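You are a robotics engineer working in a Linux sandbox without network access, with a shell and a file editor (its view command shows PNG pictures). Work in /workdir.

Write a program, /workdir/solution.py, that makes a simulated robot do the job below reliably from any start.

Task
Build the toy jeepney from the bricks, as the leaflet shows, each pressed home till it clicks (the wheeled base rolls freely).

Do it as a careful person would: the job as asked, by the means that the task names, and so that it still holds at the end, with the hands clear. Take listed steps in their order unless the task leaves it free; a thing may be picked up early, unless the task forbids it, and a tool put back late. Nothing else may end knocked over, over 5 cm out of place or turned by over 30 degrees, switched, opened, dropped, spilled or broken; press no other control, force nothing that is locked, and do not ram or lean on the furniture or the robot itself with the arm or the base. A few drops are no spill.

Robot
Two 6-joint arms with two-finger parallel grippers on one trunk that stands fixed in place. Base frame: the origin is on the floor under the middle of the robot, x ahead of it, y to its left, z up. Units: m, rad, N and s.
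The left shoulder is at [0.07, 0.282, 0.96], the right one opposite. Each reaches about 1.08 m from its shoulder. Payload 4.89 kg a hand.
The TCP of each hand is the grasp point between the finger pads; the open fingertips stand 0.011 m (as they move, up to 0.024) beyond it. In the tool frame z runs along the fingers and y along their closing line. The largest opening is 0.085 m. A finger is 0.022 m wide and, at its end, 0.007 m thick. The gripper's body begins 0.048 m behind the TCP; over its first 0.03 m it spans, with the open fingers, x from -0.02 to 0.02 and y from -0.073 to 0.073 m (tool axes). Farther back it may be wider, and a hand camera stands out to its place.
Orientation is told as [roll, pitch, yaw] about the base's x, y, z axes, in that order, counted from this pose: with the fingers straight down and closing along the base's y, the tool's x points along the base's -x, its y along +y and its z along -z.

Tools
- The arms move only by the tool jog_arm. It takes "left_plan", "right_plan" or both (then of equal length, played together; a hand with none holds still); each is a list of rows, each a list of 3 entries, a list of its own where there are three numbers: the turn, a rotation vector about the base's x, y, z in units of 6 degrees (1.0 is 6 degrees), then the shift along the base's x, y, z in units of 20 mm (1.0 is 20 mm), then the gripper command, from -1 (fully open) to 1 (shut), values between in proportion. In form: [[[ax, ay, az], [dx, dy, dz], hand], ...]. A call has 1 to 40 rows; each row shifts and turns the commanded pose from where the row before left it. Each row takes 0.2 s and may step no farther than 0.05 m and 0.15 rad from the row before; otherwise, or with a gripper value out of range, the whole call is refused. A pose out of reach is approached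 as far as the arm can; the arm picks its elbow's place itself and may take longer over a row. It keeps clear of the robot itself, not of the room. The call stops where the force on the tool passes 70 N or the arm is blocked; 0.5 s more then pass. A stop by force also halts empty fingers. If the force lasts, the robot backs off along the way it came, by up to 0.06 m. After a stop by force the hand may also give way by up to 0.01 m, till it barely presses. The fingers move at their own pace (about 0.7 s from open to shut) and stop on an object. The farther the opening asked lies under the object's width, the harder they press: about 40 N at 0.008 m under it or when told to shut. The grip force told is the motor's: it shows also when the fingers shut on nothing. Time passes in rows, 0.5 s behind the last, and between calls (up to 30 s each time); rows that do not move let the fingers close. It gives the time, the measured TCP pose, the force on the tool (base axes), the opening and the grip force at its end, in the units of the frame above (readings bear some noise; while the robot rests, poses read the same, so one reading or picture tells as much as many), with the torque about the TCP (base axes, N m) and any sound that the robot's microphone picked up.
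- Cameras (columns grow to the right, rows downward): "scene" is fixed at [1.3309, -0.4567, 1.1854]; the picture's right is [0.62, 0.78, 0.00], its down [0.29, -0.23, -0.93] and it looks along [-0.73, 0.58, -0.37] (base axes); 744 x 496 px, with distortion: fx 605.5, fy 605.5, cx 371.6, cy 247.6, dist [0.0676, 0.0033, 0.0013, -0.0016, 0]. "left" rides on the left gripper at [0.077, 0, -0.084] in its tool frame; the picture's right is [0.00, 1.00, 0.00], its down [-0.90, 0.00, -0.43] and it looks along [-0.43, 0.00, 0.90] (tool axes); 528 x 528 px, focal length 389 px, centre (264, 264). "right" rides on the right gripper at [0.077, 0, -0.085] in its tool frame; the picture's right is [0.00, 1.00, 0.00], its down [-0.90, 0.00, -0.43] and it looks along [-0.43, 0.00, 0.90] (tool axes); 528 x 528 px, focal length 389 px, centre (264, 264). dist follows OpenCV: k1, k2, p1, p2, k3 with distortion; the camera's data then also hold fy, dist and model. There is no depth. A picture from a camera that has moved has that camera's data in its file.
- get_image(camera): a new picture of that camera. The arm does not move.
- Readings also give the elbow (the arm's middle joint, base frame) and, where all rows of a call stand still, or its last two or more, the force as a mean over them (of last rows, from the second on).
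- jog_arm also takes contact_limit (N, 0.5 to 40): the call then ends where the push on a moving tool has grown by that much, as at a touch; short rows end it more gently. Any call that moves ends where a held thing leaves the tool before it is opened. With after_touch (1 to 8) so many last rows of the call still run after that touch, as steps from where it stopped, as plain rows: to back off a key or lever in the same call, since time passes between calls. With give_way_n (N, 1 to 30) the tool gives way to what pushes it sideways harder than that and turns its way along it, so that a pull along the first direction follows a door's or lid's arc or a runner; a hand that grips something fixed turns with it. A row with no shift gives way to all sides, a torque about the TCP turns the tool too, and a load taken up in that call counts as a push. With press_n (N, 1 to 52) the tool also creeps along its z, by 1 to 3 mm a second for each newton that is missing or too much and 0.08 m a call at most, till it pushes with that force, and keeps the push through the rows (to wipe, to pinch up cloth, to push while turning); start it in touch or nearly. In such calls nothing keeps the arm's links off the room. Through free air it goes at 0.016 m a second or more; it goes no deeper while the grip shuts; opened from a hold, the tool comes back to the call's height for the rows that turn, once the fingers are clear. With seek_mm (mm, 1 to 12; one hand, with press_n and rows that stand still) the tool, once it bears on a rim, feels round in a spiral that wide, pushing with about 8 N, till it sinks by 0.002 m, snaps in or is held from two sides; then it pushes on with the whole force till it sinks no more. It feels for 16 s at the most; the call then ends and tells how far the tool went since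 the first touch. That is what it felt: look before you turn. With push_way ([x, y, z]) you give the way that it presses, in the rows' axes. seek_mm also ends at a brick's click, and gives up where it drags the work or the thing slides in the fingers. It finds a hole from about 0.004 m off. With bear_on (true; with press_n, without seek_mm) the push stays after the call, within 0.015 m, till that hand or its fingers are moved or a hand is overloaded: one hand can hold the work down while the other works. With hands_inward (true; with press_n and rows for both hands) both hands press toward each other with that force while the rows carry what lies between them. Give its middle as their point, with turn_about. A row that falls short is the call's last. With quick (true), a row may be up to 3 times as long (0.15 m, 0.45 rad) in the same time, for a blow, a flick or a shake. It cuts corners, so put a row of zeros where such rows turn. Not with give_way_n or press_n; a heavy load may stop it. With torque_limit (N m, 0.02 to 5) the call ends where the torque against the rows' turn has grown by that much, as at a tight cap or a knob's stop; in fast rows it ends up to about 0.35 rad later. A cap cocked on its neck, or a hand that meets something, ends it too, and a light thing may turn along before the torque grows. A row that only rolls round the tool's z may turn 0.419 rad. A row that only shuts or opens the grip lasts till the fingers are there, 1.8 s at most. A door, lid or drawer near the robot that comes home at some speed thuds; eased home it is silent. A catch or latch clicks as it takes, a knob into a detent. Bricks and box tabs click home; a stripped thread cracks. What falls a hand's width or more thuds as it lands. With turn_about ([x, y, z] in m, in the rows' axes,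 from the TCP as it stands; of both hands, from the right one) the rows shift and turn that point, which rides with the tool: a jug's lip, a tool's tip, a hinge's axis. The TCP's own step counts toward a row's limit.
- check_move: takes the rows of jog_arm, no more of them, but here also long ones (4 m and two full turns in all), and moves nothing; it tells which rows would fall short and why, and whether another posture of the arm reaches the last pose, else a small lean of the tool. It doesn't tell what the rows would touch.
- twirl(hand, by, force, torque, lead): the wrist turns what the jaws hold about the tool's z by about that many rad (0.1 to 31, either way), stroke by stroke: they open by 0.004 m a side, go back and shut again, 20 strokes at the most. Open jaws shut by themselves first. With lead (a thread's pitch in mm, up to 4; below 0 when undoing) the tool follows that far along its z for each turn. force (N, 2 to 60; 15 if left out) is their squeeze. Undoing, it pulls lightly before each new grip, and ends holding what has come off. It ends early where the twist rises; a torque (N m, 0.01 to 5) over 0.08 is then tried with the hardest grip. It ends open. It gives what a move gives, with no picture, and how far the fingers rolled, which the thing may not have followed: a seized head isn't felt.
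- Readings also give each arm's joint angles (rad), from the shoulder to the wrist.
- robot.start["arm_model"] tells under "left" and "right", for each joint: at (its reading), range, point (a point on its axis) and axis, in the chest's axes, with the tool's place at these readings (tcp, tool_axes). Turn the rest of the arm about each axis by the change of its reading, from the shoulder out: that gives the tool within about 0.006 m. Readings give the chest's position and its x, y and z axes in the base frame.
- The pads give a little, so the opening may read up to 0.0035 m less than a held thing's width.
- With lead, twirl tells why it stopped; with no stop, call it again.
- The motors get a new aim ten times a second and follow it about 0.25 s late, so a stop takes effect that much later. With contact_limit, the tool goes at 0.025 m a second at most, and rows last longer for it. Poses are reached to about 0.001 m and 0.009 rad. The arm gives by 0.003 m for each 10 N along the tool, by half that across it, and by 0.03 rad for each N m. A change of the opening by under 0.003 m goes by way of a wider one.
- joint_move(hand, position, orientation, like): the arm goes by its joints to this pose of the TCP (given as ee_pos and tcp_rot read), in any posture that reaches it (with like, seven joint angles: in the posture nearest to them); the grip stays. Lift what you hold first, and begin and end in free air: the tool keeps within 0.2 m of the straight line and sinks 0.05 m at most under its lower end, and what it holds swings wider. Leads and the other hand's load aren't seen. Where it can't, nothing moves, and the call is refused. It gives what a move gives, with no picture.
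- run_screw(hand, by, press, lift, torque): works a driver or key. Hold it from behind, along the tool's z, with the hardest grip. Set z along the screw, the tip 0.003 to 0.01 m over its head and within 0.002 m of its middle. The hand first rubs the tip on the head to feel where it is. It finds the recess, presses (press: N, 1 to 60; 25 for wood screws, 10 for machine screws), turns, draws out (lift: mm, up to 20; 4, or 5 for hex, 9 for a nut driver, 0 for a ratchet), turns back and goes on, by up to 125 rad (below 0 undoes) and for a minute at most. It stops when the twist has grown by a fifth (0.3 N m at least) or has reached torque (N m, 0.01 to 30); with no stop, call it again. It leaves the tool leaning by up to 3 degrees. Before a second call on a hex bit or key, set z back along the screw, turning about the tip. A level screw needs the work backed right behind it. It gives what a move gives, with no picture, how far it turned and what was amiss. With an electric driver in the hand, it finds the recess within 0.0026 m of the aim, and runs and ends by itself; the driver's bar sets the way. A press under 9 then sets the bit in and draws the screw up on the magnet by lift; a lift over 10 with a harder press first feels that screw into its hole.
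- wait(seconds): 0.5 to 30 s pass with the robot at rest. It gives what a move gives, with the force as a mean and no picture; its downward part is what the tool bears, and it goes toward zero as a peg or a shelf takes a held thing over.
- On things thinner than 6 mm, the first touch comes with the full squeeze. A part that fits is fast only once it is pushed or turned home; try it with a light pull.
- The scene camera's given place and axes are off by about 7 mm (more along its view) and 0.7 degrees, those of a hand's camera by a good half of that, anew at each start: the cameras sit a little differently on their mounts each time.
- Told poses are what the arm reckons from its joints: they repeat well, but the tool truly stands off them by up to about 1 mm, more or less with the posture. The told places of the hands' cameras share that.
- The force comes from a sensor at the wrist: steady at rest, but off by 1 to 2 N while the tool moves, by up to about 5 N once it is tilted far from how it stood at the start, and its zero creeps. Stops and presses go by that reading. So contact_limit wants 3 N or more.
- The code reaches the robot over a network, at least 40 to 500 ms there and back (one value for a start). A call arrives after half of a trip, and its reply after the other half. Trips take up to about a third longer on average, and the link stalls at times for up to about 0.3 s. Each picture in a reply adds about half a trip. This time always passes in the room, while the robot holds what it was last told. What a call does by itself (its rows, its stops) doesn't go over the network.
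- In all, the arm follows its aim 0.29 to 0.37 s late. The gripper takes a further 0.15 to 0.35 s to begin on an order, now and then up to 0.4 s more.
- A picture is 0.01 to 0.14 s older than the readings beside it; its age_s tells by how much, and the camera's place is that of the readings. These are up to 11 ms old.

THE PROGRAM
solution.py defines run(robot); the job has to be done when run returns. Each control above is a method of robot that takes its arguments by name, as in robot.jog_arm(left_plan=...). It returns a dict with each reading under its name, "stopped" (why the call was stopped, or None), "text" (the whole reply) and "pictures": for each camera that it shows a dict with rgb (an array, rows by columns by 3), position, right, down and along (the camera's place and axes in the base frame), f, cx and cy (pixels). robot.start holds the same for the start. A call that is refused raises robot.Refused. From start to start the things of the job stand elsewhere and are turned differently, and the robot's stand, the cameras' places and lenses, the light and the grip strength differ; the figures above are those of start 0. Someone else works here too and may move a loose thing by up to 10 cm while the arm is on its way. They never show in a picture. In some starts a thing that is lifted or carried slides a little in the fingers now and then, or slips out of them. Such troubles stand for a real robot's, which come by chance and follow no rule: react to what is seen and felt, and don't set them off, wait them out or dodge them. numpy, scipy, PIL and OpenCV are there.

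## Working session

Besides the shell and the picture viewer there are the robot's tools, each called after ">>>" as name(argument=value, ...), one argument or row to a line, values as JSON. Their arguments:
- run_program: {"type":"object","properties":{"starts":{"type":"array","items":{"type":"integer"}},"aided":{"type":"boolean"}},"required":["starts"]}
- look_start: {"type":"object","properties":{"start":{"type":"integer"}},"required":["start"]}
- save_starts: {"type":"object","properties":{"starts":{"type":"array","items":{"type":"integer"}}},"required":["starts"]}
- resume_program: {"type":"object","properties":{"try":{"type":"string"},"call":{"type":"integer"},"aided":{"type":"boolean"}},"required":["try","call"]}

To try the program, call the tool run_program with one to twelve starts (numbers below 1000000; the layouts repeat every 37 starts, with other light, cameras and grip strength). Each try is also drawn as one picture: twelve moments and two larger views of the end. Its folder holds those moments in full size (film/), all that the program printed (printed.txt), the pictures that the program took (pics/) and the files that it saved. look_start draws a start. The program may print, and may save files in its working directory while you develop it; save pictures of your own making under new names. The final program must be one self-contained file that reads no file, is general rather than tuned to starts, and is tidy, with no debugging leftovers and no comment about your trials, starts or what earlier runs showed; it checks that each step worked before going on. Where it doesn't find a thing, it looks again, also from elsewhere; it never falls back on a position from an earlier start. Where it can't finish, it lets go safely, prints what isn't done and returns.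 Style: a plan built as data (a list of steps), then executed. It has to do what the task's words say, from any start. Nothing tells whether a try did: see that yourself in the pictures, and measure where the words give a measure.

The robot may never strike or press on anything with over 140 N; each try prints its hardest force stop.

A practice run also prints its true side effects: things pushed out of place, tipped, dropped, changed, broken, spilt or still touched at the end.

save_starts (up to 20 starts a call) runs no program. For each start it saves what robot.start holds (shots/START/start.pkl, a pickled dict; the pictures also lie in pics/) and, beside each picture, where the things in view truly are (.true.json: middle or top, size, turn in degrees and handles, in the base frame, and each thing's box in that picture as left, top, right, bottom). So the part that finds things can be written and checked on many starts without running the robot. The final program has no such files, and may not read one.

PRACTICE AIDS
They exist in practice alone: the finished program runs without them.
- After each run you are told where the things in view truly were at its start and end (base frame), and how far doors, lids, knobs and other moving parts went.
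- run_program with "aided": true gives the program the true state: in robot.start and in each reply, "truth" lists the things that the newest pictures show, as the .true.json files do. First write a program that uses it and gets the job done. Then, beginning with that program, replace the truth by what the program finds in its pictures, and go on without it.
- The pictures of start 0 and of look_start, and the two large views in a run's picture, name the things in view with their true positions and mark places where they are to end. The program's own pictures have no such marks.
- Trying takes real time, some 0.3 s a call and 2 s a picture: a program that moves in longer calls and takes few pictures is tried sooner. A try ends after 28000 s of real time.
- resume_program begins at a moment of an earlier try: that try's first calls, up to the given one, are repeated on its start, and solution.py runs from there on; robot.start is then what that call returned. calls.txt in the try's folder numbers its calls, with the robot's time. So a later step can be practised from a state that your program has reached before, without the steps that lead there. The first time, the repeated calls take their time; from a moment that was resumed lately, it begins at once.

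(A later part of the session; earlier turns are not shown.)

```bash
cd /workdir && cat src/80_build.py
```

```text
# ---------------------------------------------------------------- building

# How far a body may be off what is believed of it, and the shifts and turns at which it is looked for again.
RESTING = (0.002, 0.002, 0.0003, 0.003, 0.003, 0.03), [(0.003, 0, 0, 0, 0, 0), (0, 0.003, 0, 0, 0, 0)]
ROLLING = ((0.004, 0.004, 0.0005, 0.005, 0.005, 0.05),
           [(0.004, 0, 0, 0, 0, 0), (0, 0.003, 0, 0, 0, 0), (PITCH, 0, 0, 0, 0, 0)])
PERCHED = (0.002, 0.002, 0.002, 0.05, 0.05, 0.05), [(0, 0, 0.003, 0, 0, 0), (0.003, 0, 0, 0, 0, 0)]
HELD = (0.0007, 0.0007, 0.0007, 0.012, 0.03, 0.012), [(0, 0, 0.004, 0, 0, 0)]
SLID = ((0.0006, 0.0007, 0.004, 0.012, 0.05, 0.012),
        [(0.004, 0, 0, 0, 0, 0), (0, 0, 0.004, 0, 0, 0), (0, 0, 0, 0, 0.2, 0), (0, 0, 0, 0, 0.45, 0)])
# Where a part is tried, one after the other, if it comes down on top of the studs and not round them.
FEELING_ROUND = 0.0005 * np.array([(0, 0), (0, 0), (0, 0), (1, 0), (-1, 0), (0, 1), (0, -1)])
HOVER = 0.0062
TOUCH_N = 4
MOVES_PER_PART = 16


class Builder(Scout):
    """Carries out the moves, and checks each of them."""

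    def __init__(self, robot):
        super().__init__(robot)
        self.done = []
        self.move = None

    @property
    def clicked(self):
        """Whether the part of the present step has clicked home."""
        return self.ears.count > len(self.done)

    def follow_up(self, body, view, doubt, frame):
        """Renews the body's pose from the view; returns whether the view shows it there."""
        hiders = self.room.bodies + [hand.held for hand in self.hands if hand.held]
        before = body.pose
        support = track(body, view, Belief(before, doubt[0], frame), hiders, doubt[1])
        log("   track", view.number, body.shape.name.split()[-1], "%.2f" % support, mm(inverse(before) @ body.pose), against_truth(body, view) if support < GOOD_SUPPORT else "") #D
        seen = support > (CAR_SUPPORT if body is self.car and body in self.room.bodies else FAIR_SUPPORT)
        if not seen:
            body.pose = before
        return seen

    def gauge(self, hand):
        """Measures how the held part sits in the fingers; returns the view."""
        body, view = hand.held, hand.picture()
        for doubt in (HELD, SLID):
            body.pose = before = view.tool @ hand.hold
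            seen = self.follow_up(body, view, doubt, view.tool)
            if seen and separation(body.pose, before)[0] < 0.0012:
                break
        if not seen:
            raise Trouble(f"the {body.shape.name} is not seen in the fingers")
        hand.hold = inverse(view.tool) @ body.pose
        return view

    def pick(self, move):
        """Grips the move's body and lifts it."""
        hand, body = move.hand, move.body
        body.pose = move.start
        up = way_up(body.pose @ move.tool)
        self.travel(hand, shifted(body.pose @ move.tool, 0.045 * up), move.opening)
        if not self.follow_up(body, hand.picture(), RESTING, body.pose if tumble_rank(body.pose) == 0 else np.eye(4)):
            raise Trouble(f"the {body.shape.name} is no longer where it was")
        move.start, T = body.pose, body.pose @ move.tool
        hand.line(shifted(T, 0.038 * up))
        if move.width == BY_STUDS.width:
            # The studs are so low that the fingertips have to rest on the plate.
            hand.line(shifted(T, 0.012 * up), 0.01, opening=move.width + 0.004)
            hand.line_up(shifted(T, 0.008 * up), np.zeros(3))
            hand.line(shifted(hand.aim, -0.013 * up), 0.001, contact_limit=TOUCH_N)
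        else:
            hand.line(T, 0.005, contact_limit=TOUCH_N + 1)
        log("  down", mm(inverse(T) @ hand.pose)) #D
        if (hand.pose - T)[:3, 3] @ up > 0.002:
            raise Trouble("the fingers met something on the way down")
        # A full squeeze would lever the car's windows off their studs.
        hand.rest(opening=move.width - 0.003 if body is self.car and self.done else 0)
        log("  width %.1f of %.1f" % (hand.width * 1000, move.width * 1000), hand.read("finger_force")) #D
        if not -0.004 < hand.width - move.width < 0.002:
            raise Trouble(f"the fingers did not close on the {body.shape.name}")
        self.room.bodies.remove(body)
        missed = (inverse(hand.pose) @ T)[:3, 3] * [1, 0, move.width != BY_STUDS.width]
        hand.held, hand.hold, hand.held_width = body, shifted(inverse(move.tool), missed), hand.width
        hand.rise(max(CARRY_Z - apply(body.pose, body.shape.corners)[:, 2].min(), 0.02))
        self.gauge(hand)

    def let_go(self, hand, spare):
        """Opens the fingers a little and draws them off the part, which is then a body of the room again."""
        body, hand.held = hand.held, None
        body.pose = hand.pose @ hand.hold
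        self.room.bodies.append(body)
        hand.rest(opening=hand.held_width + spare)
        hand.line(shifted(hand.aim, 0.045 * way_up(hand.aim)), 0.015)

    def lower(self, hand, T):
        """Brings the held part down from above T till it touches, and lets go."""
        if not hand.line(shifted(T, -0.012 * Z_AXIS), 0.004, contact_limit=TOUCH_N):
            hand.rise(-0.02, 0.004, contact_limit=TOUCH_N)
        log("  set down", mm(inverse(T) @ hand.pose)) #D
        self.let_go(hand, 0.008)

    def set_down(self, hand, goal):
        self.travel(hand, shifted(goal @ inverse(hand.hold), (CARRY_Z - MAT_Z) * Z_AXIS))
        with contextlib.suppress(Trouble):
            self.gauge(hand)
        hand.line(shifted(goal @ inverse(hand.hold), 0.04 * Z_AXIS))
        self.lower(hand, goal @ inverse(hand.hold))

    def offset(self, body, step):
        """How far the body is off its slot: sideways at most, and in height at its middle."""
        feet = corners_of((*-body.shape.size[:2] / 2, 0), (*body.shape.size[:2] / 2, 0)) * (body.shape is not ROUND)
        turns = [flat(0, 0, 0, 2 * np.pi * k / body.shape.turns) for k in range(body.shape.turns)]
        gaps = min((apply(inverse(self.car.pose @ step.slot) @ body.pose @ turn, feet) - feet for turn in turns),
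                   key=np.linalg.norm)
        log("  offset", mm(inverse(self.car.pose @ step.slot) @ body.pose), "side %.1f high %.1f" % (1000 * np.abs(gaps[:, :2]).max(), 1000 * gaps[:, 2].mean())) #D
        return np.abs(gaps[:, :2]).max(), gaps[:, 2].mean()

    def sight(self, hand, step):
        """Measures the held part and the car in one picture; returns how far the part is off its slot."""
        view = self.gauge(hand)
        if not self.follow_up(self.car, view, ROLLING, self.car.pose):
            raise Trouble("the car is no longer where it was")
        T = self.car.pose @ step.slot @ inverse(hand.hold)
        fingers = apply(T, finger_points(hand.width))
        if T[2, 2] > -0.93 or not self.room.arm_fits(hand, T) or self.room.body_gap(fingers) < -0.0025:
            raise Trouble(f"the {step.shape.name} sits badly in the fingers")
        return self.offset(hand.held, step)

    def set_on(self, hand, step):
        """Sets the held part on its studs, and presses it as hard as it can be without sliding in the fingers."""
        def over(height, aside):
            return self.car.pose @ flat(*aside, height) @ step.slot @ inverse(hand.hold)

        high, away = self.car.shape.size[2] + STUD_H + 0.016 - step.slot[2, 3], np.array(step.away)
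        force = 9 if step.gentle else np.clip(0.7 * hand.read("finger_force"), 9, step.force + 4)
        self.travel(hand, over(high, 0.003 * away))
        self.sight(hand, step)
        hand.line(over(high - 0.006, 0.003 * away))
        hand.line(over(HOVER + 0.001, 0.002 * away), 0.005, contact_limit=TOUCH_N)
        for aside in FEELING_ROUND:
            if self.sight(hand, step)[1] < 0.0012 or self.clicked:
                return
            hand.line_up(over(HOVER, aside + 0.0001 * away), hand.hold[:3, 3])
            hand.rise(-HOVER - 0.001, 0.001, contact_limit=TOUCH_N)
            if self.clicked:
                return
            sideways, height = self.sight(hand, step)
            if sideways < 0.001 and height < (0.0034 if step.shape is ROUND else 0.0046):
                self.press(hand, force)
                if self.clicked:
                    return
                # A part that needs more force than that only has to have slipped over the tops of its studs.
                sideways, height = self.sight(hand, step)
                if self.clicked or sideways < 0.001 and height < (0.0036 if force < 4 * step.studs - 3 else 0.0015):
                    return
            # The part stands on top of the studs, and that tells its distance from the camera better than a picture.
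            ray = CAMERA_ON_TOOL[:3, 3] - apply(hand.hold, step.shape.middle)
            if abs(height - STUD_H) < 0.0025:
                hand.hold = shifted(hand.hold, ray / ray[2] * (height - STUD_H))
            hand.rise(0.004)
        raise Trouble(f"the {step.shape.name} does not go onto its studs")

    def press(self, hand, force):
        """Presses straight down, harder and harder, till a click, up to this force, or till something gives way."""
        height, count = hand.pose[2, 3], self.ears.count
        for level in [*np.arange(14, force - 3, 10), force]:
            hand.rest(5, press_n=float(level), push_way=[0, 0, -1], bear_on=True)
            log("  press %.0f" % level, hand.force, self.ears.count, "sunk %.1f" % (1000 * (height - hand.pose[2, 3]))) #D
            if height - hand.pose[2, 3] > 0.007:
                return
            if self.ears.count > count:
                break
        hand.rest(2, press_n=float(level), push_way=[0, 0, -1])
        log("  eased", hand.read("ft_force"), self.ears.count) #D

    def press_with_tips(self, hand, step, tool, force):
        """Presses on the top of a part that sits on its studs, with the fingers shut."""
        T, count = self.car.pose @ step.tips_on_top(tool), self.ears.count
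        self.travel(hand, shifted(T, 0.02 * Z_AXIS))
        hand.rest(opening=0)
        hand.line(shifted(T, -0.002 * Z_AXIS), 0.003, contact_limit=TOUCH_N)
        if self.ears.count <= count:
            self.press(hand, force)
        hand.rise(0.03)
        hand.rest(opening=0.06)

    def press_home(self, hand, body, step, tool):
        """Looks at a part that stands on its studs, and presses till it has clicked and is flush."""
        for presses in range(4):
            view, before = hand.picture(), self.car.pose
            if not self.follow_up(self.car, view, ROLLING, before):
                break
            body.pose = self.car.pose @ (step.slot if self.clicked or presses else inverse(before) @ body.pose)
            if not self.follow_up(body, view, PERCHED, body.pose):
                break
            sideways, height = self.offset(body, step)
            if sideways < 0.002 and (self.clicked and height < 0.0025 or presses == 3 and height < 0.001):
                self.room.bodies.remove(body)
                self.done.append(step)
                self.car.shape = car_shape(len(self.done))
                return
            if sideways > 0.0015 or height > 0.0039 or presses == 3 or self.clicked:
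                break
            self.press_with_tips(hand, step, tool, step.force * (1 + 0.07 * presses))
        raise Trouble(f"the {step.shape.name} did not go home")

    def hover_over(self, step):
        """Takes a hand to over the step's place, ready to look and press; returns the hand and its tool pose."""
        mounts = Planner(self.room, self.hands, self.car).mounts(step, self.car.pose)
        if not mounts:
            raise Trouble(f"no hand reaches the place of the {step.shape.name}")
        hand, tool, _, _ = min(mounts, key=lambda mount: mount[3])
        self.travel(hand, shifted(self.car.pose @ step.slot @ tool, 0.045 * Z_AXIS), 0.06)
        return hand, tool

    def mend(self):
        """Where a click is lacking, as after a pop, presses on the uppermost parts till it has come."""
        for step in reversed(self.done):
            tips = apply(self.car.pose @ step.tips_on_top(step.grips[0].tools()[0]), finger_points(0))
            if (self.ears.count < len(self.done) and step.shape is not ROUND
                    and self.room.body_gap(tips + 0.003 * Z_AXIS) > 0):
                hand, tool = self.hover_over(step)
                if not self.follow_up(self.car, hand.picture(), ROLLING, self.car.pose):
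                    raise Trouble("the car is no longer where it was")
                log("mend", step.shape.name, self.ears.count) #D
                # A hard press could lever a window that stands free off its studs.
                self.press_with_tips(hand, step, tool, 14 if step.shape is WINDOW else step.force)
        self.ears.count = max(self.ears.count, len(self.done))

    def missing(self):
        """The shapes that are still needed and not known to lie anywhere."""
        needed = collections.Counter(step.shape for step in PLAN[len(self.done):])
        return list((needed - collections.Counter(body.shape for body in self.room.bodies)).elements())

    def obtain(self, step, shunned):
        """A loose part for the step that has just been seen from close by."""
        shape, seen = step.shape, []
        for _ in range(8):
            bodies = [body for body in self.room.bodies if body.shape.colour == shape.colour and body not in seen
                      and (body.shape is shape or body.score < SURE_SCORE + 0.1 or shape.colour == "green")]
            guess = min(bodies, default=None, key=lambda body: (
                body.shape is not shape, any(np.linalg.norm(body.middle - point) < 0.01 for point in shunned),
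                np.linalg.norm(body.middle - apply(self.car.pose, step.slot[:3, 3]))))
            body = guess and self.inspect(guess)
            if body and body.shape is shape:
                return body
            seen.append(body)
            if not guess or (not body and shape in self.missing()):
                return self.seek(shape, guess and guess.middle, self.missing())
        raise Trouble(f"no {shape.name} can be made out")

    def choose(self, body):
        """The next move toward having the body on the car, after a fresh look at whatever else it moves; or None."""
        for fresh in (False, True):
            planner, steps = Planner(self.room, self.hands, self.car), PLAN[len(self.done):]
            move = (not planner.site_suits(self.car.pose, steps) and planner.for_car(steps)
                    or planner.for_later(body) or planner.for_part(body, steps))
            if fresh or not move or move.body is body:
                return move
            if move.body is self.car:
                self.find_car()
            else:
                self.inspect(move.body)

    def advance(self, step, shunned):
        """Makes one move toward having the step done."""
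        body = self.obtain(step, shunned)
        sideways, height = self.offset(body, step)
        if sideways < 0.0015 and height < 0.003:
            hand, tool = self.hover_over(step)
            return self.press_home(hand, body, step, tool)
        move = self.choose(body)
        if not move:
            # What seems to be in the way may have been moved, or misjudged from afar.
            for other in [other for other in self.room.bodies if other not in (body, self.car)]:
                if min(np.linalg.norm(other.middle - near.middle) for near in (body, self.car)) < 0.12:
                    self.inspect(other)
            shunned.append(body.middle)
            raise DeadEnd(f"no hand can take the {step.shape.name} to its place")
        log("move", move.body.shape.name, move.hand.side, "direct" if move.goal is None else mm(move.goal), "tool tilt %.0f" % np.degrees(np.pi - tilt_of(move.start @ move.tool))) #D
        self.move, hand = move, move.hand
        self.ears.count = len(self.done)
        self.pick(move)
        if move.goal is None:
            self.set_on(hand, step)
            self.let_go(hand, 0.005)
            self.press_home(hand, move.body, step, move.tool)
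        else:
            self.set_down(hand, move.goal)
            if move.body is self.car:
                self.find_car()

    def free_hand(self):
        """After trouble in a move: puts back what the hand still holds, and lifts the hand clear."""
        hand = self.move.hand
        if hand.held and self.clicked:
            self.let_go(hand, 0.005)
        if hand.held and hand.width > hand.held_width - 0.004:
            with contextlib.suppress(Trouble):
                hand.rise(0.02)
                self.set_down(hand, self.move.start)
        if hand.held and hand.width > hand.held_width - 0.004:
            with contextlib.suppress(Trouble):
                self.lower(hand, shifted(hand.aim, (MAT_Z - (hand.aim @ hand.hold)[2, 3]) * Z_AXIS))
        hand.held, where = None, hand.pose[:3, 3]
        hand.rest(opening=max(hand.opening, hand.width + 0.005))
        hand.line(shifted(hand.aim, max(CARRY_Z + 0.03 - where[2], 0.03) * way_up(hand.aim)), 0.015)
        return where

    def recover(self):
        """Frees the hand, and looks for the car and for a part that was lost."""
        body, where = (self.move.body, self.free_hand()) if self.move else (self.car, None)
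        self.move = None
        self.find_car()
        if body not in self.room.bodies and body.shape is not self.car.shape:
            self.seek(body.shape, where, self.missing())

    def add(self, step):
        """Brings the step's part onto the car, by way of the mat where one grip won't do."""
        shunned, trouble, dead_ends = [], None, 0
        for _ in range(MOVES_PER_PART):
            try:
                if trouble:
                    self.recover()
                self.mend()
                if step in self.done:
                    return
                self.advance(step, shunned)
                self.move = trouble = None
            except Trouble as error:
                trouble, dead_ends = error, dead_ends + isinstance(error, DeadEnd)
                log("TROUBLE", error) #D
            if dead_ends > 3:
                break
        raise trouble or Trouble(f"the {step.shape.name} does not get to its place")

    def doubtful_steps(self):
        """Looks the finished car over from all round; returns the steps whose parts are not seen in place."""
        views = self.views_of(self.car.middle, 0.2, 4)
        fit({self.car: Belief(self.car.pose, ROLLING[0], self.car.pose)}, views, FINE[1:], self.room.bodies)
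        members = self.car.members
        log("final", [round(float(edge_support(m, views, members).mean()), 2) for m in members]) #D
        return [step for step, member in zip(self.done, members[1:])
                if edge_support(member, views, members).mean() < POOR_SUPPORT]

    def retire(self):
        """Leaves both hands empty and clear of the work."""
        if self.move:
            self.free_hand()
        for hand in self.hands if self.room else ():
            try:
                self.park(hand)
            except Trouble:
                hand.rise(0.1, contact_limit=TOUCH_N)
```

```bash
cd /workdir && cat src/65_grasp.py src/60_plan.py
```

```text
# ---------------------------------------------------------------- choosing hands and grips

CARRY_Z = MAT_Z + 0.052
GROUND_GAP = 0.0013
CREEP = 0.012
SPARE_OPENINGS = (0.016, 0.010, 0.005)
PITCHES = np.radians([0, 15, -15, 25, -25, 32, -32, 38, -38, 44, -44, 50, -50, 56, -56])
PAD = np.stack(np.meshgrid(np.linspace(-0.011, 0.011, 12), [0], np.linspace(-0.026, 0, 14)), -1).reshape(-1, 3)


@dataclass
class Move:
    """Takes a body from start to goal (None: its place on the car), with the tool at this pose on it."""
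    hand: Hand
    body: Body
    start: np.ndarray
    tool: np.ndarray
    width: float
    opening: float
    cost: float
    goal: np.ndarray = None


def way_up(T):
    """The steepest direction in which open fingers can leave what stands between them."""
    return unit(Z_AXIS - T[:3, 1] * T[2, 1])


def tumble_rank(T):
    """0 for a part that stands upright, 1 for one on its side, 2 for one on its studs."""
    return round(tilt_of(T) / (np.pi / 2))


def closing_lines(shape, P):
    """The level directions in which the fingers can close on a shape at P, each with its width there."""
    R, size = P[:3, :3], shape.size
    if shape is ROUND and tumble_rank(P) == 1:
        lines = [(unit(np.cross(R[:, 2], Z_AXIS)), size[0]), (R[:, 2], size[2] + STUD_H)]
    elif shape is ROUND:
        lines = [(R @ (np.cos(a), np.sin(a), 0), size[0]) for a in np.arange(12) * np.pi / 12]
    else:
        lines = zip(R.T, size + (0, 0, STUD_H))
    return [(axis, width) for axis, width in lines if abs(axis[2]) < 0.6 and width < 0.07]


class Planner:
    """Works out the next move that brings a part toward its place."""

    def __init__(self, room, hands, car):
        self.room, self.hands, self.car = room, hands, car

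    def reaches(self, hand, T, stretch=MAX_STRETCH - 0.003, roll=MAX_ROLL - 0.04):
        _, needed_stretch, needed_roll, _ = hand.arm.solve(T)
        return (needed_stretch < stretch and abs(needed_roll) < roll
                and all(self.room.arm_fits(hand, shifted(T, height * way_up(T)), 0.002) for height in (0, 0.05)))

    def opening_for(self, hand, T, width, body):
        """The widest useful opening with which the fingers can come down to T round the body, or None."""
        if self.reaches(hand, T) and self.room.ground_gap(apply(T, finger_points(width))) > 0.6 * GROUND_GAP:
            for spare in SPARE_OPENINGS:
                points = apply(T, finger_points(width + spare))
                if all(self.room.ground_gap(points + height * way_up(T)) > 0.0003
                       and self.room.body_gap(points + height * way_up(T), [body]) > 0.002
                       for height in (0, 0.012, 0.03)):
                    return width + spare
        return None

    def mounts(self, step, car_pose):
        """The hands and grips with which the step's part can be pressed on, as (hand, tool, width, cost)."""
        found = []
        for hand, (rank, grip) in itertools.product(self.hands, enumerate(step.grips)):
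            for tool in grip.tools():
                T = car_pose @ step.slot @ tool
                if self.reaches(hand, T, 0.785, 2.8):
                    camera_side = (step.slot @ tool)[:2, 0] @ step.away
                    found.append((hand, tool, grip.width, rank + hand.arm.solve(T)[1] - 0.25 * camera_side))
        return found

    def direct(self, body, P, mounts):
        """The best move that takes the body from P straight to the car, or None."""
        moves = []
        for turn, (hand, tool, width, cost) in itertools.product(range(body.shape.turns), mounts):
            start = P @ flat(0, 0, 0, 2 * np.pi * turn / body.shape.turns)
            opening = tumble_rank(start) == 0 and self.opening_for(hand, start @ tool, width, body)
            if opening:
                moves.append(Move(hand, body, start, tool, width, opening,
                                  cost + self.strain(hand, start @ tool, opening - width)))
        return min(moves, key=lambda move: move.cost, default=None)

    def strain(self, hand, T, spare):
        _, stretch, roll, _ = hand.arm.solve(T)
        return 0.05 * abs(roll) + max(abs(roll) - 2.7, 0) + 12 * max(stretch - 0.76, 0) - 70 * spare

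    def grip_at(self, shape, P, lie, axis, width, pitch, end):
        """The tool's pose for closing along axis on a shape at P, and how much of the pads then touches it.

        The fingers keep clear of the ground, also once the shape is turned as in lie.  They take
        it by the middle (end 0) or toward one of its ends (1 or -1).
        """
        up, later_up = unit(Z_AXIS - axis * axis[2]), P[:3, :3] @ lie[2, :3]
        along = np.cross(axis, up)
        T = np.eye(4)
        T[:3, :3] = np.c_[-along, axis, -up] @ pose(rotvec=(0, pitch, 0))[:3, :3]
        corners, middle = apply(P, shape.corners), apply(P, shape.middle)
        middle = middle + end * 0.3 * np.ptp(corners @ along) * along
        T[:3, 3] = middle + max(corners[:, 2].max() - 0.045 - middle[2], 0) * up - T[:3, 2] * (tip_length(width) - 0.008)
        for centring in (1, 1, 0):
            T = shifted(T, max(GROUND_GAP - self.room.ground_gap(apply(T, finger_points(width))), 0) * up)
            sunk = (corners @ later_up).min() - (apply(T, finger_points(width)) @ later_up).min()
            T = shifted(T, max(GROUND_GAP + sunk, 0) * later_up)
            pad = apply(T, PAD + tip_length(width) * Z_AXIS)
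            touching = box_distance(pad, P @ pose(shape.middle), shape.size / 2) < 0
            if touching.sum() < 6:
                return None, 0
            T = shifted(T, centring * along * (along @ (middle - pad[touching].mean(axis=0))))
        return T, touching.sum()

    def loose_grips(self, body, P, rank):
        """The ways to take the body up at P and turn it to this tumble rank; each goal tells how it then lies."""
        for (axis, width), sign, quarters in itertools.product(closing_lines(body.shape, P), (1, -1), (0, 1, -1)):
            lie = levelled(turned(P, quarters * np.pi / 2 * sign * axis))
            if tumble_rank(lie) != rank or (quarters and rank == tumble_rank(P)):
                continue
            for pitch, end in itertools.product(PITCHES[np.abs(PITCHES + quarters * np.pi / 2) < 1.03], (0, 1, -1)):
                end_helps = end * pitch > 0.6 or pitch == 0 and 0.06 < body.shape.size[0] < 0.1
                if end and (not end_helps or quarters or body.shape is ROUND):
                    continue
                T, contact = self.grip_at(body.shape, P, lie, sign * axis, width, pitch, end)
                for hand in self.hands if contact else ():
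                    opening = self.opening_for(hand, T, width, body)
                    if opening:
                        cost = pitch ** 2 + (pitch + quarters * np.pi / 2) ** 2 + 10 / contact + 0.3 * abs(end)
                        yield Move(hand, body, P, inverse(P) @ T, width, opening,
                                   cost + self.strain(hand, T, opening - width), lie)

    def free_spots(self, body, shun):
        """Places on the mat with room for the body, the handiest first."""
        radius = np.linalg.norm(body.shape.size[:2]) / 2
        grid = apply(self.room.mat, np.stack(np.meshgrid(np.arange(-0.28, 0.29, 0.02), np.arange(-0.14, 0.15, 0.02),
                                                         [MAT_SIZE[2] + 0.005]), -1).reshape(-1, 3))
        gaps = np.min([box_distance(grid, *box) for box in [self.room.leaflet_box] + [
            box for other in self.room.bodies if other is not body for box in other.boxes]], axis=0) - radius
        reach = np.min([np.linalg.norm(grid - hand.arm.origin, axis=1) for hand in self.hands], axis=0)
        cost = (np.linalg.norm(grid - body.middle, axis=1) + 3 * np.maximum(reach - 0.8, 0)
                - 8 * np.minimum(gaps, 0.03) - 4 * np.minimum(self.room.mat_margin(grid) - radius, 0.04))
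        usable = (gaps > -0.3 * radius) & (self.room.mat_margin(grid) > 0.6 * radius + 0.015)
        for point in shun:
            usable &= np.linalg.norm(grid - point, axis=1) > radius + 0.07
        chosen = []
        for spot in grid[usable][np.argsort(cost[usable])]:
            if all(np.linalg.norm(spot - other) > 0.035 for other in chosen):
                chosen.append(spot)
        return np.reshape(chosen, (-1, 3))

    def set_downs(self, move, spot):
        """The poses in which the move can leave its body standing free at the spot, the least turned first."""
        body = move.body
        for yaw in sorted(np.arange(-8, 8) * np.pi / 8, key=abs):
            P = turned(move.goal, yaw * Z_AXIS)
            P = shifted(P, np.r_[(spot - apply(P, body.shape.middle))[:2], MAT_Z - apply(P, body.shape.corners)[:, 2].min()])
            if self.reaches(move.hand, P @ move.tool, 0.80, 2.9):
                points = apply(P, body.shape.points[::5])
                if (self.room.mat_margin(points).min() > 0.012 and self.room.body_gap(points, [body]) > 0.012
                        and self.opening_for(move.hand, P @ move.tool, move.width + 0.004, body)):
                    yield P

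    def relay(self, body, rank, suits, shun=()):
        """The best move that sets the body down on the mat, with this tumble rank, at a pose that suits; or None."""
        moves = sorted(self.loose_grips(body, body.pose, rank), key=lambda move: move.cost)[:8]
        tries = 0
        for spots in np.split(self.free_spots(body, shun), [2, 6, 15]):
            for move, spot in itertools.product(moves, spots):
                for goal in self.set_downs(move, spot):
                    if suits(goal):
                        move.goal = goal
                        return move
                    tries += 1
                    if tries > 400:
                        return None
        return None

    def clearing(self, body, near, possible):
        """A move that takes away a loose body near the point, so that something becomes possible; or None."""
        others = sorted((other for other in self.room.bodies if other not in (body, self.car)),
                        key=lambda other: np.linalg.norm(other.middle - near))
        for count, other in enumerate(others[:6]):
            with self.room.supposing(others[:count + 1]):
                if not possible():
                    continue

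            def helps(P):
                with self.room.supposing(others[:count + 1], [Body(other.shape, P)]):
                    return possible()

            return self.relay(other, tumble_rank(other.pose), helps, [near, self.car.middle])
        return None

    def site_suits(self, P, steps):
        """Whether a car at P stands level, and the hands can press on the parts of all these steps."""
        margins, drift = self.room.mat_margin(apply(P, WHEELS)), 0.005 + 0.001 * len(steps)
        return ((margins.min() > drift or margins.max() < -drift) and tilt_of(P) < 0.03
                and all(self.mounts(step, P) for step in steps))

    def for_car(self, steps):
        """A move toward having the car where these steps can be built on it, or None."""
        def move():
            return self.relay(self.car, 0, lambda P: self.site_suits(P, steps))

        return move() or self.clearing(self.car, self.car.middle, move)

    def can_take(self, body, P, gone=(), added=()):
        """Whether a hand could take the body up at P, if the room were without some bodies and with others."""
        with self.room.supposing(gone, added):
            return next(self.loose_grips(body, P, tumble_rank(P)), None) is not None

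    def for_later(self, due):
        """A move that takes a part out of the way before the car, which grows and creeps, shuts it in; or None."""
        for body in self.room.bodies:
            if body not in (due, self.car) and np.linalg.norm(body.middle - self.car.middle) < 0.2:
                grown = car_shape(max((k for k, step in enumerate(PLAN) if step.shape is body.shape), default=0))
                cars = [Body(grown, self.car.pose @ flat(creep, 0)) for creep in (-CREEP, CREEP)]

                def within_reach(P):
                    return self.can_take(body, P, self.room.bodies, cars)

                move = not within_reach(body.pose) and self.relay(body, tumble_rank(body.pose), within_reach)
                if move:
                    return move
        return None

    def for_part(self, body, steps):
        """A move toward having the body in the place of the first of these steps, or None."""
        step = steps[0]

        def free_mounts():
            return [(hand, tool, width, cost) for hand, tool, width, cost in self.mounts(step, self.car.pose)
                    if self.room.body_gap(apply(self.car.pose @ step.slot @ tool, finger_points(width + 0.008)),
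                                          [self.car, body]) > 0.003]

        def goes_on(P):
            """Whether the body can go on from P: to the car, or at least to standing more upright."""
            return (next(self.loose_grips(body, P, tumble_rank(P) - 1), None) if tumble_rank(P)
                    else self.direct(body, P, mounts))

        def frees_it(P):
            return self.site_suits(P, steps) and self.can_take(body, body.pose, [self.car], [Body(self.car.shape, P)])

        mounts, rank = free_mounts(), tumble_rank(body.pose)
        if not mounts:
            return self.clearing(body, apply(self.car.pose, step.slot[:3, 3]), free_mounts)
        return (self.direct(body, body.pose, mounts) or rank and self.relay(body, rank - 1, goes_on)
                or self.relay(body, rank, goes_on)
                or self.clearing(body, body.middle, lambda: self.can_take(body, body.pose))
                or not self.can_take(body, body.pose) and self.relay(self.car, 0, frees_it))


# ---------------------------------------------------------------- the leaflet's plan

@dataclass(frozen=True)
class Grip:
    """How a part is held while it is pressed on, in the part's own axes."""
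    heading: float
    width: float
    tip_height: float
    aside: float = 0.0

    def tools(self):
        """The tool's pose on the part, with the camera on the one side and on the other."""
        position = (0, self.aside, self.tip_height + tip_length(self.width))
        return [hand_down(position, self.heading + flip) for flip in (0, np.pi)]


def by_ends(shape, tip_height=0.007, aside=0.0):
    return Grip(np.pi / 2, shape.size[0], tip_height, aside)


def by_sides(shape, tip_height=0.007):
    return Grip(0.0, shape.size[1], tip_height)


BY_STUDS = Grip(0.0, PITCH + 2 * STUD_R, PLATE_H - 0.0004)


@dataclass(frozen=True)
class Step:
    """One part: the studs it covers, its height over the deck and its grips.

    away points from its neighbour, and bearing from its middle to the studs that carry it.  gentle is for
    a grip in which a finger would wedge between the neighbour's studs if the part were pressed home in it.
    """
    shape: Shape
    columns: tuple
    rows: tuple
    level: float
    grips: tuple
    away: tuple = (0, 0)
    bearing: tuple = (0, 0)
    gentle: bool = False

    @property
    def slot(self):
        crosswise = np.ptp(self.rows) > np.ptp(self.columns)
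        return flat((np.mean(self.columns) - 3.5) * PITCH, (np.mean(self.rows) - 1.5) * PITCH,
                    DECK_H + self.level, crosswise * np.pi / 2)

    def tips_on_top(self, tool):
        """The tool's pose on the car with its shut fingers on the studs of this part."""
        T = flat(*self.bearing) @ self.slot @ tool
        return shifted(T, (self.shape.size[2] + STUD_H + tip_length(0) - tool[2, 3]) * Z_AXIS)

    @property
    def studs(self):
        return (np.ptp(self.columns) + 1) * (np.ptp(self.rows) + 1)

    @property
    def force(self):
        """The hardest press that the part's studs can need; more could tip the car and shoot it away."""
        return 8 if self.studs == 1 else 26 if self.studs <= 4 else 45


# Columns run from the rear (0) to the front (7), rows from the right (0) to the left (3).
ROOF = 3 * BRICK_H + PLATE_H
PLAN = [
    Step(RED_LONG, (0, 3), (0, 1), 0, (by_ends(RED_LONG), by_sides(RED_LONG))),
    Step(RED_LONG, (0, 3), (2, 3), 0, (by_ends(RED_LONG),), away=(0, 1)),
    Step(BLUE_LONG, (4, 5), (0, 3), 0, (by_ends(BLUE_LONG),), away=(1, 0)),
    Step(GREEN_SQUARE, (6, 7), (1, 2), 0, (by_sides(GREEN_SQUARE),), away=(1, 0)),
    Step(ROUND, (7, 7), (0, 0), 0, (by_ends(ROUND, aside=-0.005),), away=(0, -1)),
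    Step(ROUND, (7, 7), (3, 3), 0, (by_ends(ROUND, aside=0.005),), away=(0, 1)),
    Step(SLOPE, (6, 7), (1, 2), BRICK_H, (by_sides(SLOPE),), bearing=(-0.006, 0)),
    Step(WINDOW, (0, 3), (0, 0), BRICK_H, (by_ends(WINDOW, 0.014),)),
    Step(WINDOW, (0, 3), (3, 3), BRICK_H, (by_ends(WINDOW, 0.014),)),
    Step(WINDOW, (5, 5), (0, 3), BRICK_H, (by_ends(WINDOW, 0.014),), away=(-1, 0)),
    Step(PLATE, (0, 5), (0, 1), 3 * BRICK_H, (BY_STUDS,), bearing=(0.002, -0.002)),
    Step(PLATE, (0, 5), (2, 3), 3 * BRICK_H, (BY_STUDS,), away=(0, 1), bearing=(0.002, 0.002), gentle=True),
    Step(ORANGE_SQUARE, (1, 2), (1, 2), ROOF, (by_sides(ORANGE_SQUARE), by_ends(ORANGE_SQUARE))),
    Step(RED_SHORT, (5, 5), (1, 2), ROOF, (by_ends(RED_SHORT),)),
]


@functools.cache
def car_shape(count):
    """The base with the parts of the first so many steps on it."""
    members = [(BASE, np.eye(4))] + [(step.shape, step.slot) for step in PLAN[:count]]
    height = max(T[2, 3] + shape.size[2] for shape, T in members)
    car = Shape("jeepney", " ".join(dict.fromkeys(shape.colour for shape, _ in members)), (*BASE.size[:2], height), 1)
    for shape, T in members:
        car.add_shape(shape, T)
    car.members = members
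    return car
```

```bash
cd /workdir && cat src/40_arm.py src/45_hand.py src/50_space.py
```

```text
# ---------------------------------------------------------------- arms

DOWN = pose(rotvec=(0, np.pi, 0))
UPPER_ARM, FOREARM, WRIST_SIDE, WRIST_LINK, HAND_LENGTH = 0.425, 0.392, 0.134, 0.100, 0.242
MAX_OPENING = 0.085
MAX_STRETCH, MAX_ROLL = 0.811, 3.03
# The crossbeam, the mast and the parked left arm, as (middle, half sizes).
ROBOT_BOXES = (((0.05, 0, 0.77), (0.11, 0.52, 0.035)), ((0.02, 0, 1.2), (0.04, 0.04, 0.5)),
               ((0.01, 0.38, 1.15), (0.15, 0.18, 0.35)), ((0.2, 0.46, 1.37), (0.2, 0.13, 0.08)),
               ((0.38, 0.45, 1.27), (0.09, 0.085, 0.17)))


def hand_down(position, yaw=0.0):
    return flat(*position, yaw) @ DOWN


def tip_length(opening):
    """How far the fingertips stand beyond the TCP: they swing forward as they close."""
    return np.sqrt(0.0575 ** 2 - (opening / 2 - 0.0055) ** 2) - 0.033


def finger_boxes(opening):
    """The fingers as boxes (low corner, high corner) in the tool frame."""
    tip, boxes = tip_length(opening), []
    for width, thick, near, far in ((0.011, 0.007, 0.0, 0.007), (0.011, 0.0135, 0.006, 0.038),
                                    (0.015, 0.030, 0.038, 0.058)):
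        for side in (1, -1):
            y = sorted((side * opening / 2, side * (opening / 2 + thick)))
            boxes.append(((-width, y[0], tip - far), (width, y[1], tip - near)))
    return boxes


BODY_BOXES = [((-0.020, -0.073, -0.093), (0.020, 0.073, -0.046)),
              ((-0.058, -0.038, -0.130), (0.040, 0.038, -0.082)),
              ((0.040, -0.020, -0.122), (0.103, 0.020, -0.080))]


def box_surface(low, high, spacing):
    axes = [np.linspace(a, b, int(np.ceil((b - a) / spacing)) + 1) for a, b in zip(low, high)]
    grid = np.stack(np.meshgrid(*axes), -1).reshape(-1, 3)
    return grid[(np.isclose(grid, low) | np.isclose(grid, high)).any(axis=1)]


BODY_POINTS = np.vstack([box_surface(*box, 0.02) for box in BODY_BOXES])


@functools.lru_cache(256)
def finger_points(opening):
    return np.vstack([box_surface(*box, spacing) for box, spacing in
                      zip(finger_boxes(opening), (0.004, 0.004, 0.007, 0.007, 0.011, 0.011))])


class Kinematics:
    """Closed-form posture of one arm (elbow up) for a pose of its tool."""

    def __init__(self, start, side):
        self.sign = 1 if side == "left" else -1
        self.origin = np.add(start["chest position"], start["arm_model"][side]["point"][0])
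        self.robot_boxes = [(pose(np.multiply(middle, (1, -self.sign, 1))), np.array(half))
                            for middle, half in ROBOT_BOXES]

    def solve(self, T):
        """Whether T is reached, the arm's stretch, the wrist's roll, and balls round the links."""
        z = T[:3, 2]
        wrist = T[:3, 3] - HAND_LENGTH * z - self.origin
        radius = max(np.hypot(*wrist[:2]), WRIST_SIDE + 1e-6)
        heading = np.arctan2(wrist[1], wrist[0]) + self.sign * np.arcsin(WRIST_SIDE / radius)
        out = np.array([np.cos(heading), np.sin(heading), 0])
        across = np.array([-out[1], out[0], 0])
        link = unit(np.cross(z, across))
        knuckle = wrist - WRIST_LINK * link
        reach, height = knuckle @ out, knuckle[2]
        stretch = np.hypot(reach, height)
        roll = np.arctan2(link @ T[:3, 1], -link @ T[:3, 0])
        reached = 0.30 < stretch < MAX_STRETCH and abs(z @ across) < 0.9 and abs(roll) < MAX_ROLL
        lift = np.arccos(np.clip((UPPER_ARM ** 2 + stretch ** 2 - FOREARM ** 2)
                                 / (2 * UPPER_ARM * stretch), -1, 1)) + np.arctan2(height, reach)
        elbow = UPPER_ARM * (np.cos(lift) * out + [0, 0, np.sin(lift)])
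        forearm_end = reach * out + [0, 0, height]
        links = ((elbow, forearm_end, 0.055), (forearm_end, knuckle, 0.065), (knuckle, wrist, 0.062),
                 (wrist, wrist + 0.12 * z, 0.046))
        balls = np.array([[*(self.origin + a + t * (b - a)), r]
                          for a, b, r in links for t in np.linspace(0.2, 1, 5)])
        return reached, stretch, roll, balls

    def path(self, a, b, step=0.04, turn=0.13):
        """Poses on the straight line from a to b; the wrist rolls the way its range allows."""
        roll_a, roll_b = self.solve(a)[2], self.solve(b)[2]
        swing = turn_between(a[:3, 2], b[:3, 2])
        count = max(1, int(np.ceil(np.linalg.norm(b[:3, 3] - a[:3, 3]) / step)))
        while True:
            poses = [a]
            for t in np.arange(1, count) / count:
                T = shifted(turned(a, t * swing), t * (b[:3, 3] - a[:3, 3]))
                roll = wrap(roll_a + t * (roll_b - roll_a) - self.solve(T)[2])
                poses.append(T @ pose(rotvec=(0, 0, roll)))
            poses.append(b)
            widest = max(np.linalg.norm(rotvec_of(q @ p.T)) for p, q in itertools.pairwise(
                T[:3, :3] for T in poses))
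            if widest <= turn or count > 200:
                return poses[1:]
            count = max(count + 1, int(count * widest / turn))


class Ears:
    """Counts the parts that sit fast: each clicks as it goes home, and pops if it comes loose again."""

    def __init__(self):
        self.count = 0

    def listen(self, reply):
        for line in reply.get("text", "").splitlines():
            if line.startswith("heard"):
                self.count += line.count("click") - line.count("pop")
        return reply


class Hand:
    """One arm with its gripper and camera; keeps track of the pose it was last told."""

    def __init__(self, robot, side, ears):
        self.robot, self.side, self.ears = robot, side, ears
        self.arm = Kinematics(robot.start, side)
        self.reading = robot.start
        self.aim = self.pose
        self.opening = MAX_OPENING
        self.told_mount = inverse(self.pose) @ camera_pose(robot.start["pictures"][side])
        self.mount = np.eye(4)
        self.doubt = 0.005
        self.mat_colour = None
        self.held = self.hold = self.held_width = None

    def read(self, name):
        return np.array(self.reading[f"{self.side}_{name}"], float)

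    @property
    def pose(self):
        T = pose(self.read("ee_pos"))
        T[:3, :3] = Rotation.from_euler("xyz", self.read("tcp_rot")).as_matrix()
        return T @ DOWN

    @property
    def width(self):
        return float(self.read("gripper_width"))

    @property
    def force(self):
        has_mean = f"{self.side}_mean force" in self.reading
        return self.read("mean force" if has_mean else "ft_force")

    @property
    def load(self):
        """Points on the held body, in the tool frame."""
        return apply(self.hold, self.held.shape.points[::3]) if self.held else np.zeros((0, 3))

    def follow(self, poses, opening=None, **options):
        """Takes the tool through the poses, one a row; returns why it stopped short, or None."""
        if opening is not None:
            self.opening = float(np.clip(opening, 0, MAX_OPENING))
        grip = 1 - 2 * self.opening / MAX_OPENING
        for first in range(0, len(poses), 40):
            chain = [self.aim] + list(poses[first:first + 40])
            rows = [[(rotvec_of(b @ inverse(a)) / np.radians(6)).tolist(),
                     ((b[:3, 3] - a[:3, 3]) / 0.02).tolist(), grip] for a, b in itertools.pairwise(chain)]
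            try:
                self.reading = self.ears.listen(self.robot.jog_arm(**{f"{self.side}_plan": rows}, **options))
            except self.robot.Refused as refusal:
                raise Trouble(f"a move was refused ({refusal})") from refusal
            stopped = self.reading["stopped"]
            self.aim = self.pose if stopped else chain[-1]
            heard(self, options) #D
            if self.held and (self.width < self.held_width - 0.004 or "left the tool" in (stopped or "")):
                raise Trouble(f"the {self.held.shape.name} slipped")
            if stopped:
                return stopped
        shift, turn = separation(self.aim, self.pose)
        if shift > 0.002 or turn > 0.015 or "press_n" in options:
            self.aim = self.pose
        else:
            self.aim = shifted(self.aim, 0.4 * (self.pose - self.aim)[:3, 3])
        return None

    def line(self, T, step=0.04, **options):
        return self.follow(self.arm.path(self.aim, T, step) + [T], **options)

    def line_up(self, T, point):
        """Brings this point of the tool over where it is at T; the joints stick, so that may take some nudges."""
        self.line(T)
        for tolerance in np.linspace(0.00028, 0.0005, 7):
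            gap = (apply(T, point) - apply(self.pose, point)) * [1, 1, 0]
            if np.linalg.norm(gap) < tolerance:
                break
            self.follow([shifted(self.aim, 0.7 * gap)])
        log("  lined up", (1000 * gap).round(2).tolist(), "tol %.2f" % (1000 * tolerance)) #D

    def rise(self, height, step=0.02, **options):
        return self.line(shifted(self.aim, height * Z_AXIS), step, **options)

    def rest(self, rows=1, **options):
        return self.follow([self.aim] * rows, **options)

    def picture(self):
        return View(self, self.ears.listen(self.robot.get_image(camera=self.side))["pictures"][self.side])


# ---------------------------------------------------------------- free space

CAMERA_ON_TOOL = np.array([[0, -0.903, -0.430, 0.077], [1, 0, 0, 0], [0, -0.430, 0.903, -0.0835], [0, 0, 0, 1]])
# In the mat's axes: the table's corner; and as (middle, half sizes) the drawers, what is on them, wall and shelf.
TABLE_CORNER = (-0.40, -0.193)
FURNITURE = (((0.73, -0.595, -0.11), (0.3, 0.3, 0.3)), ((0.73, -0.66, 0.15), (0.3, 0.3, 0.3)),
             ((0, 0.79, 0.5), (1.5, 0.2, 1.0)), ((0.1, 0.52, 0.935), (0.9, 0.2, 0.2)))


class Room:
    """What the hands have to keep clear of: table, mat, leaflet, the furniture nearby and the bodies on the table."""

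    def __init__(self, mat, leaflet):
        self.mat, self.leaflet = mat, leaflet
        self.mat_box = (mat @ pose((0, 0, MAT_SIZE[2] / 2)), MAT_SIZE / 2)
        self.leaflet_box = (leaflet @ LEAFLET_FACE @ pose((0, LEAFLET_LENGTH / 2 - 0.05, -0.1)),
                            np.array([LEAFLET_WIDTH / 2, LEAFLET_LENGTH / 2 + 0.05, 0.1]))
        self.leaflet_corners = apply(leaflet @ LEAFLET_FACE, corners_of(
            (-LEAFLET_WIDTH / 2 - 0.01, -0.008, -0.005), (LEAFLET_WIDTH / 2 + 0.01, LEAFLET_LENGTH + 0.01, 0.005)))
        self.furniture = [self.leaflet_box] + [(mat @ pose(middle), np.array(half)) for middle, half in FURNITURE]
        self.bodies = []
        self.barred = []

    @contextlib.contextmanager
    def supposing(self, gone, added=()):
        """Lets the room be without some of its bodies, and with others, for a while."""
        bodies = self.bodies
        self.bodies = [body for body in bodies if body not in gone] + list(added)
        try:
            yield
        finally:
            self.bodies = bodies

    def mat_margin(self, points):
        """How far inside the mat's outline the points lie."""
        return (MAT_SIZE[:2] / 2 - np.abs(apply(inverse(self.mat), points)[..., :2])).min(axis=-1)

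    def table_margin(self, points):
        """How far inside the two edges of the table that the mat lies at the points are."""
        return (apply(inverse(self.mat), points)[..., :2] - TABLE_CORNER).min(axis=-1)

    def backdrop(self, view):
        """Mask of the pixels that show the leaflet or lie beyond the table, where much is white or grey."""
        if "beyond" not in view.maps:
            view.maps["beyond"] = self.table_margin(view.on_level(TABLE_Z)) < 0.003
        return view.maps["beyond"] | (view.outline([self.leaflet_corners]) > 0)

    def ground(self, point):
        return MAT_Z if self.mat_margin(point) > 0 else TABLE_Z

    def floors(self, point):
        """The planes that a part at this point may rest on; at the mat's edge it may lean outward."""
        floors = [pose((*point[:2], self.ground(point)))]
        if abs(self.mat_margin(point)) < 0.022:
            inward = unit(np.array([self.mat_margin(point + 0.001 * axis) - self.mat_margin(point) for axis in np.eye(3)]))
            floors.append(pose((*point[:2], (MAT_Z + TABLE_Z) / 2), 0.3 * np.cross(inward, Z_AXIS)))
        return floors

    def misfit(self, body):
        """How far the body floats over the ground or is sunk into it."""
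        corners = apply(body.pose, body.shape.corners)
        least, most = ((corners[:, 2] - np.where(self.mat_margin(corners) > edge, MAT_Z, TABLE_Z)).min()
                       for edge in (-0.005, 0.005))
        return max(least, -most, 0)

    def may_hold_part(self, point):
        """Whether the point lies near the mat, over the table and not in or behind the leaflet."""
        return (self.mat_margin(point) > -0.16 and self.table_margin(point) > -0.02
                and box_distance(point, *self.leaflet_box) > 0.004)

    def ground_gap(self, points):
        return min(points[:, 2].min() - TABLE_Z, box_distance(points, *self.mat_box).min())

    def body_gap(self, points, ignore=()):
        gap, low, high = 1.0, points.min(axis=0) - 0.03, points.max(axis=0) + 0.03
        for body in self.bodies:
            radius = np.linalg.norm(body.shape.size) / 2 + 0.01
            if body not in ignore and np.all((body.middle > low - radius) & (body.middle < high + radius)):
                near = points[np.linalg.norm(points - body.middle, axis=1) < radius + 0.03]
                if len(near):
                    gap = min(gap, *(box_distance(near, *box).min() for box in body.boxes))
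        return min(gap, 0.03)

    def arm_fits(self, hand, T, margin=0.0):
        """Whether the arm reaches T with its links and the gripper's body in the clear."""
        reached, _, _, balls = hand.arm.solve(T)
        centres, radii = balls[:, :3], balls[:, 3] + margin
        if not reached or (centres[:, 2] - radii).min() < MAT_Z + 0.008:
            return False
        if any(who is hand and np.less(separation(T, other), (0.03, 0.1)).all() for who, other in self.barred):
            return False
        low, housing = (centres[:, 2] - radii).min(), apply(T, BODY_POINTS)
        boxes = [box for body in self.bodies if 2 * body.middle[2] - TABLE_Z + 0.02 > low for box in body.boxes]
        if any((box_distance(centres, *box) - radii).min() < 0.008
               for box in self.furniture + hand.arm.robot_boxes + boxes):
            return False
        return min(self.gap(housing), box_distance(housing, *hand.arm.robot_boxes[0]).min()) > 0.005 + margin

    def gap(self, points):
        """The least distance of the points from anything."""
        return min(self.ground_gap(points), self.body_gap(points),
                   *(box_distance(points, *box).min() - 0.005 for box in self.furniture))

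    def passable(self, hand, poses, points, gap=0.012):
        return all(self.arm_fits(hand, T) and self.gap(apply(T, points)) > gap for T in poses)

    def route(self, hand, start, goal, points, step=0.04):
        """Poses from start to goal that keep the arm and these points of the tool clear, or None."""
        refuge = apply(self.leaflet, (0, -0.2, 0))
        for height, retreat in ((0, 0), (0.80, 0), (0.83, 0), (0.86, 0), (0.89, 0), (0.92, 0), (0.92, 0.3), (1.0, 0.6), (1.1, 0.6)):
            stops = [start]
            for T in (start, goal) if height else ():
                home = hand.arm.origin + 0.6 * unit(refuge - hand.arm.origin)
                shift = retreat * (home - T[:3, 3]) * [1, 1, 0] + max(height - T[2, 3], 0) * Z_AXIS
                if np.linalg.norm(shift) > 0.005:
                    stops.append(shifted(T, shift))
            legs = list(itertools.pairwise(stops + [goal]))
            least = min(0.012, *(self.gap(apply(T, points)) - 0.001 for T in (start, goal)))
            if all(self.passable(hand, hand.arm.path(a, b, 0.015, 0.15), points, least) for a, b in legs):
                return [T for a, b in legs for T in hand.arm.path(a, b, step) + [b] * (b is not goal)]
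        return None

    def viewpoints(self, hand, target, distance, opening=MAX_OPENING):
        """Tool poses from which the hand's camera looks at the target, as (pose, direction of sight)."""
        fingers = finger_points(opening)
        outward = np.arctan2(*(target - hand.arm.origin)[1::-1])
        for lean, turn in itertools.product((0.4, 0.7, 0.95), np.arange(-2.4, 2.5, 0.6)):
            T = hand_down((0, 0, 0), outward + turn) @ pose(rotvec=(0, 0.33 - lean, 0))
            sight = T[:3, :3] @ unit(CAMERA_ON_TOOL[:3, :3] @ [0, -0.11, 1])
            T[:3, 3] = target - distance * sight - T[:3, :3] @ CAMERA_ON_TOOL[:3, 3]
            if self.passable(hand, [T], fingers, 0.02):
                yield T, sight
```

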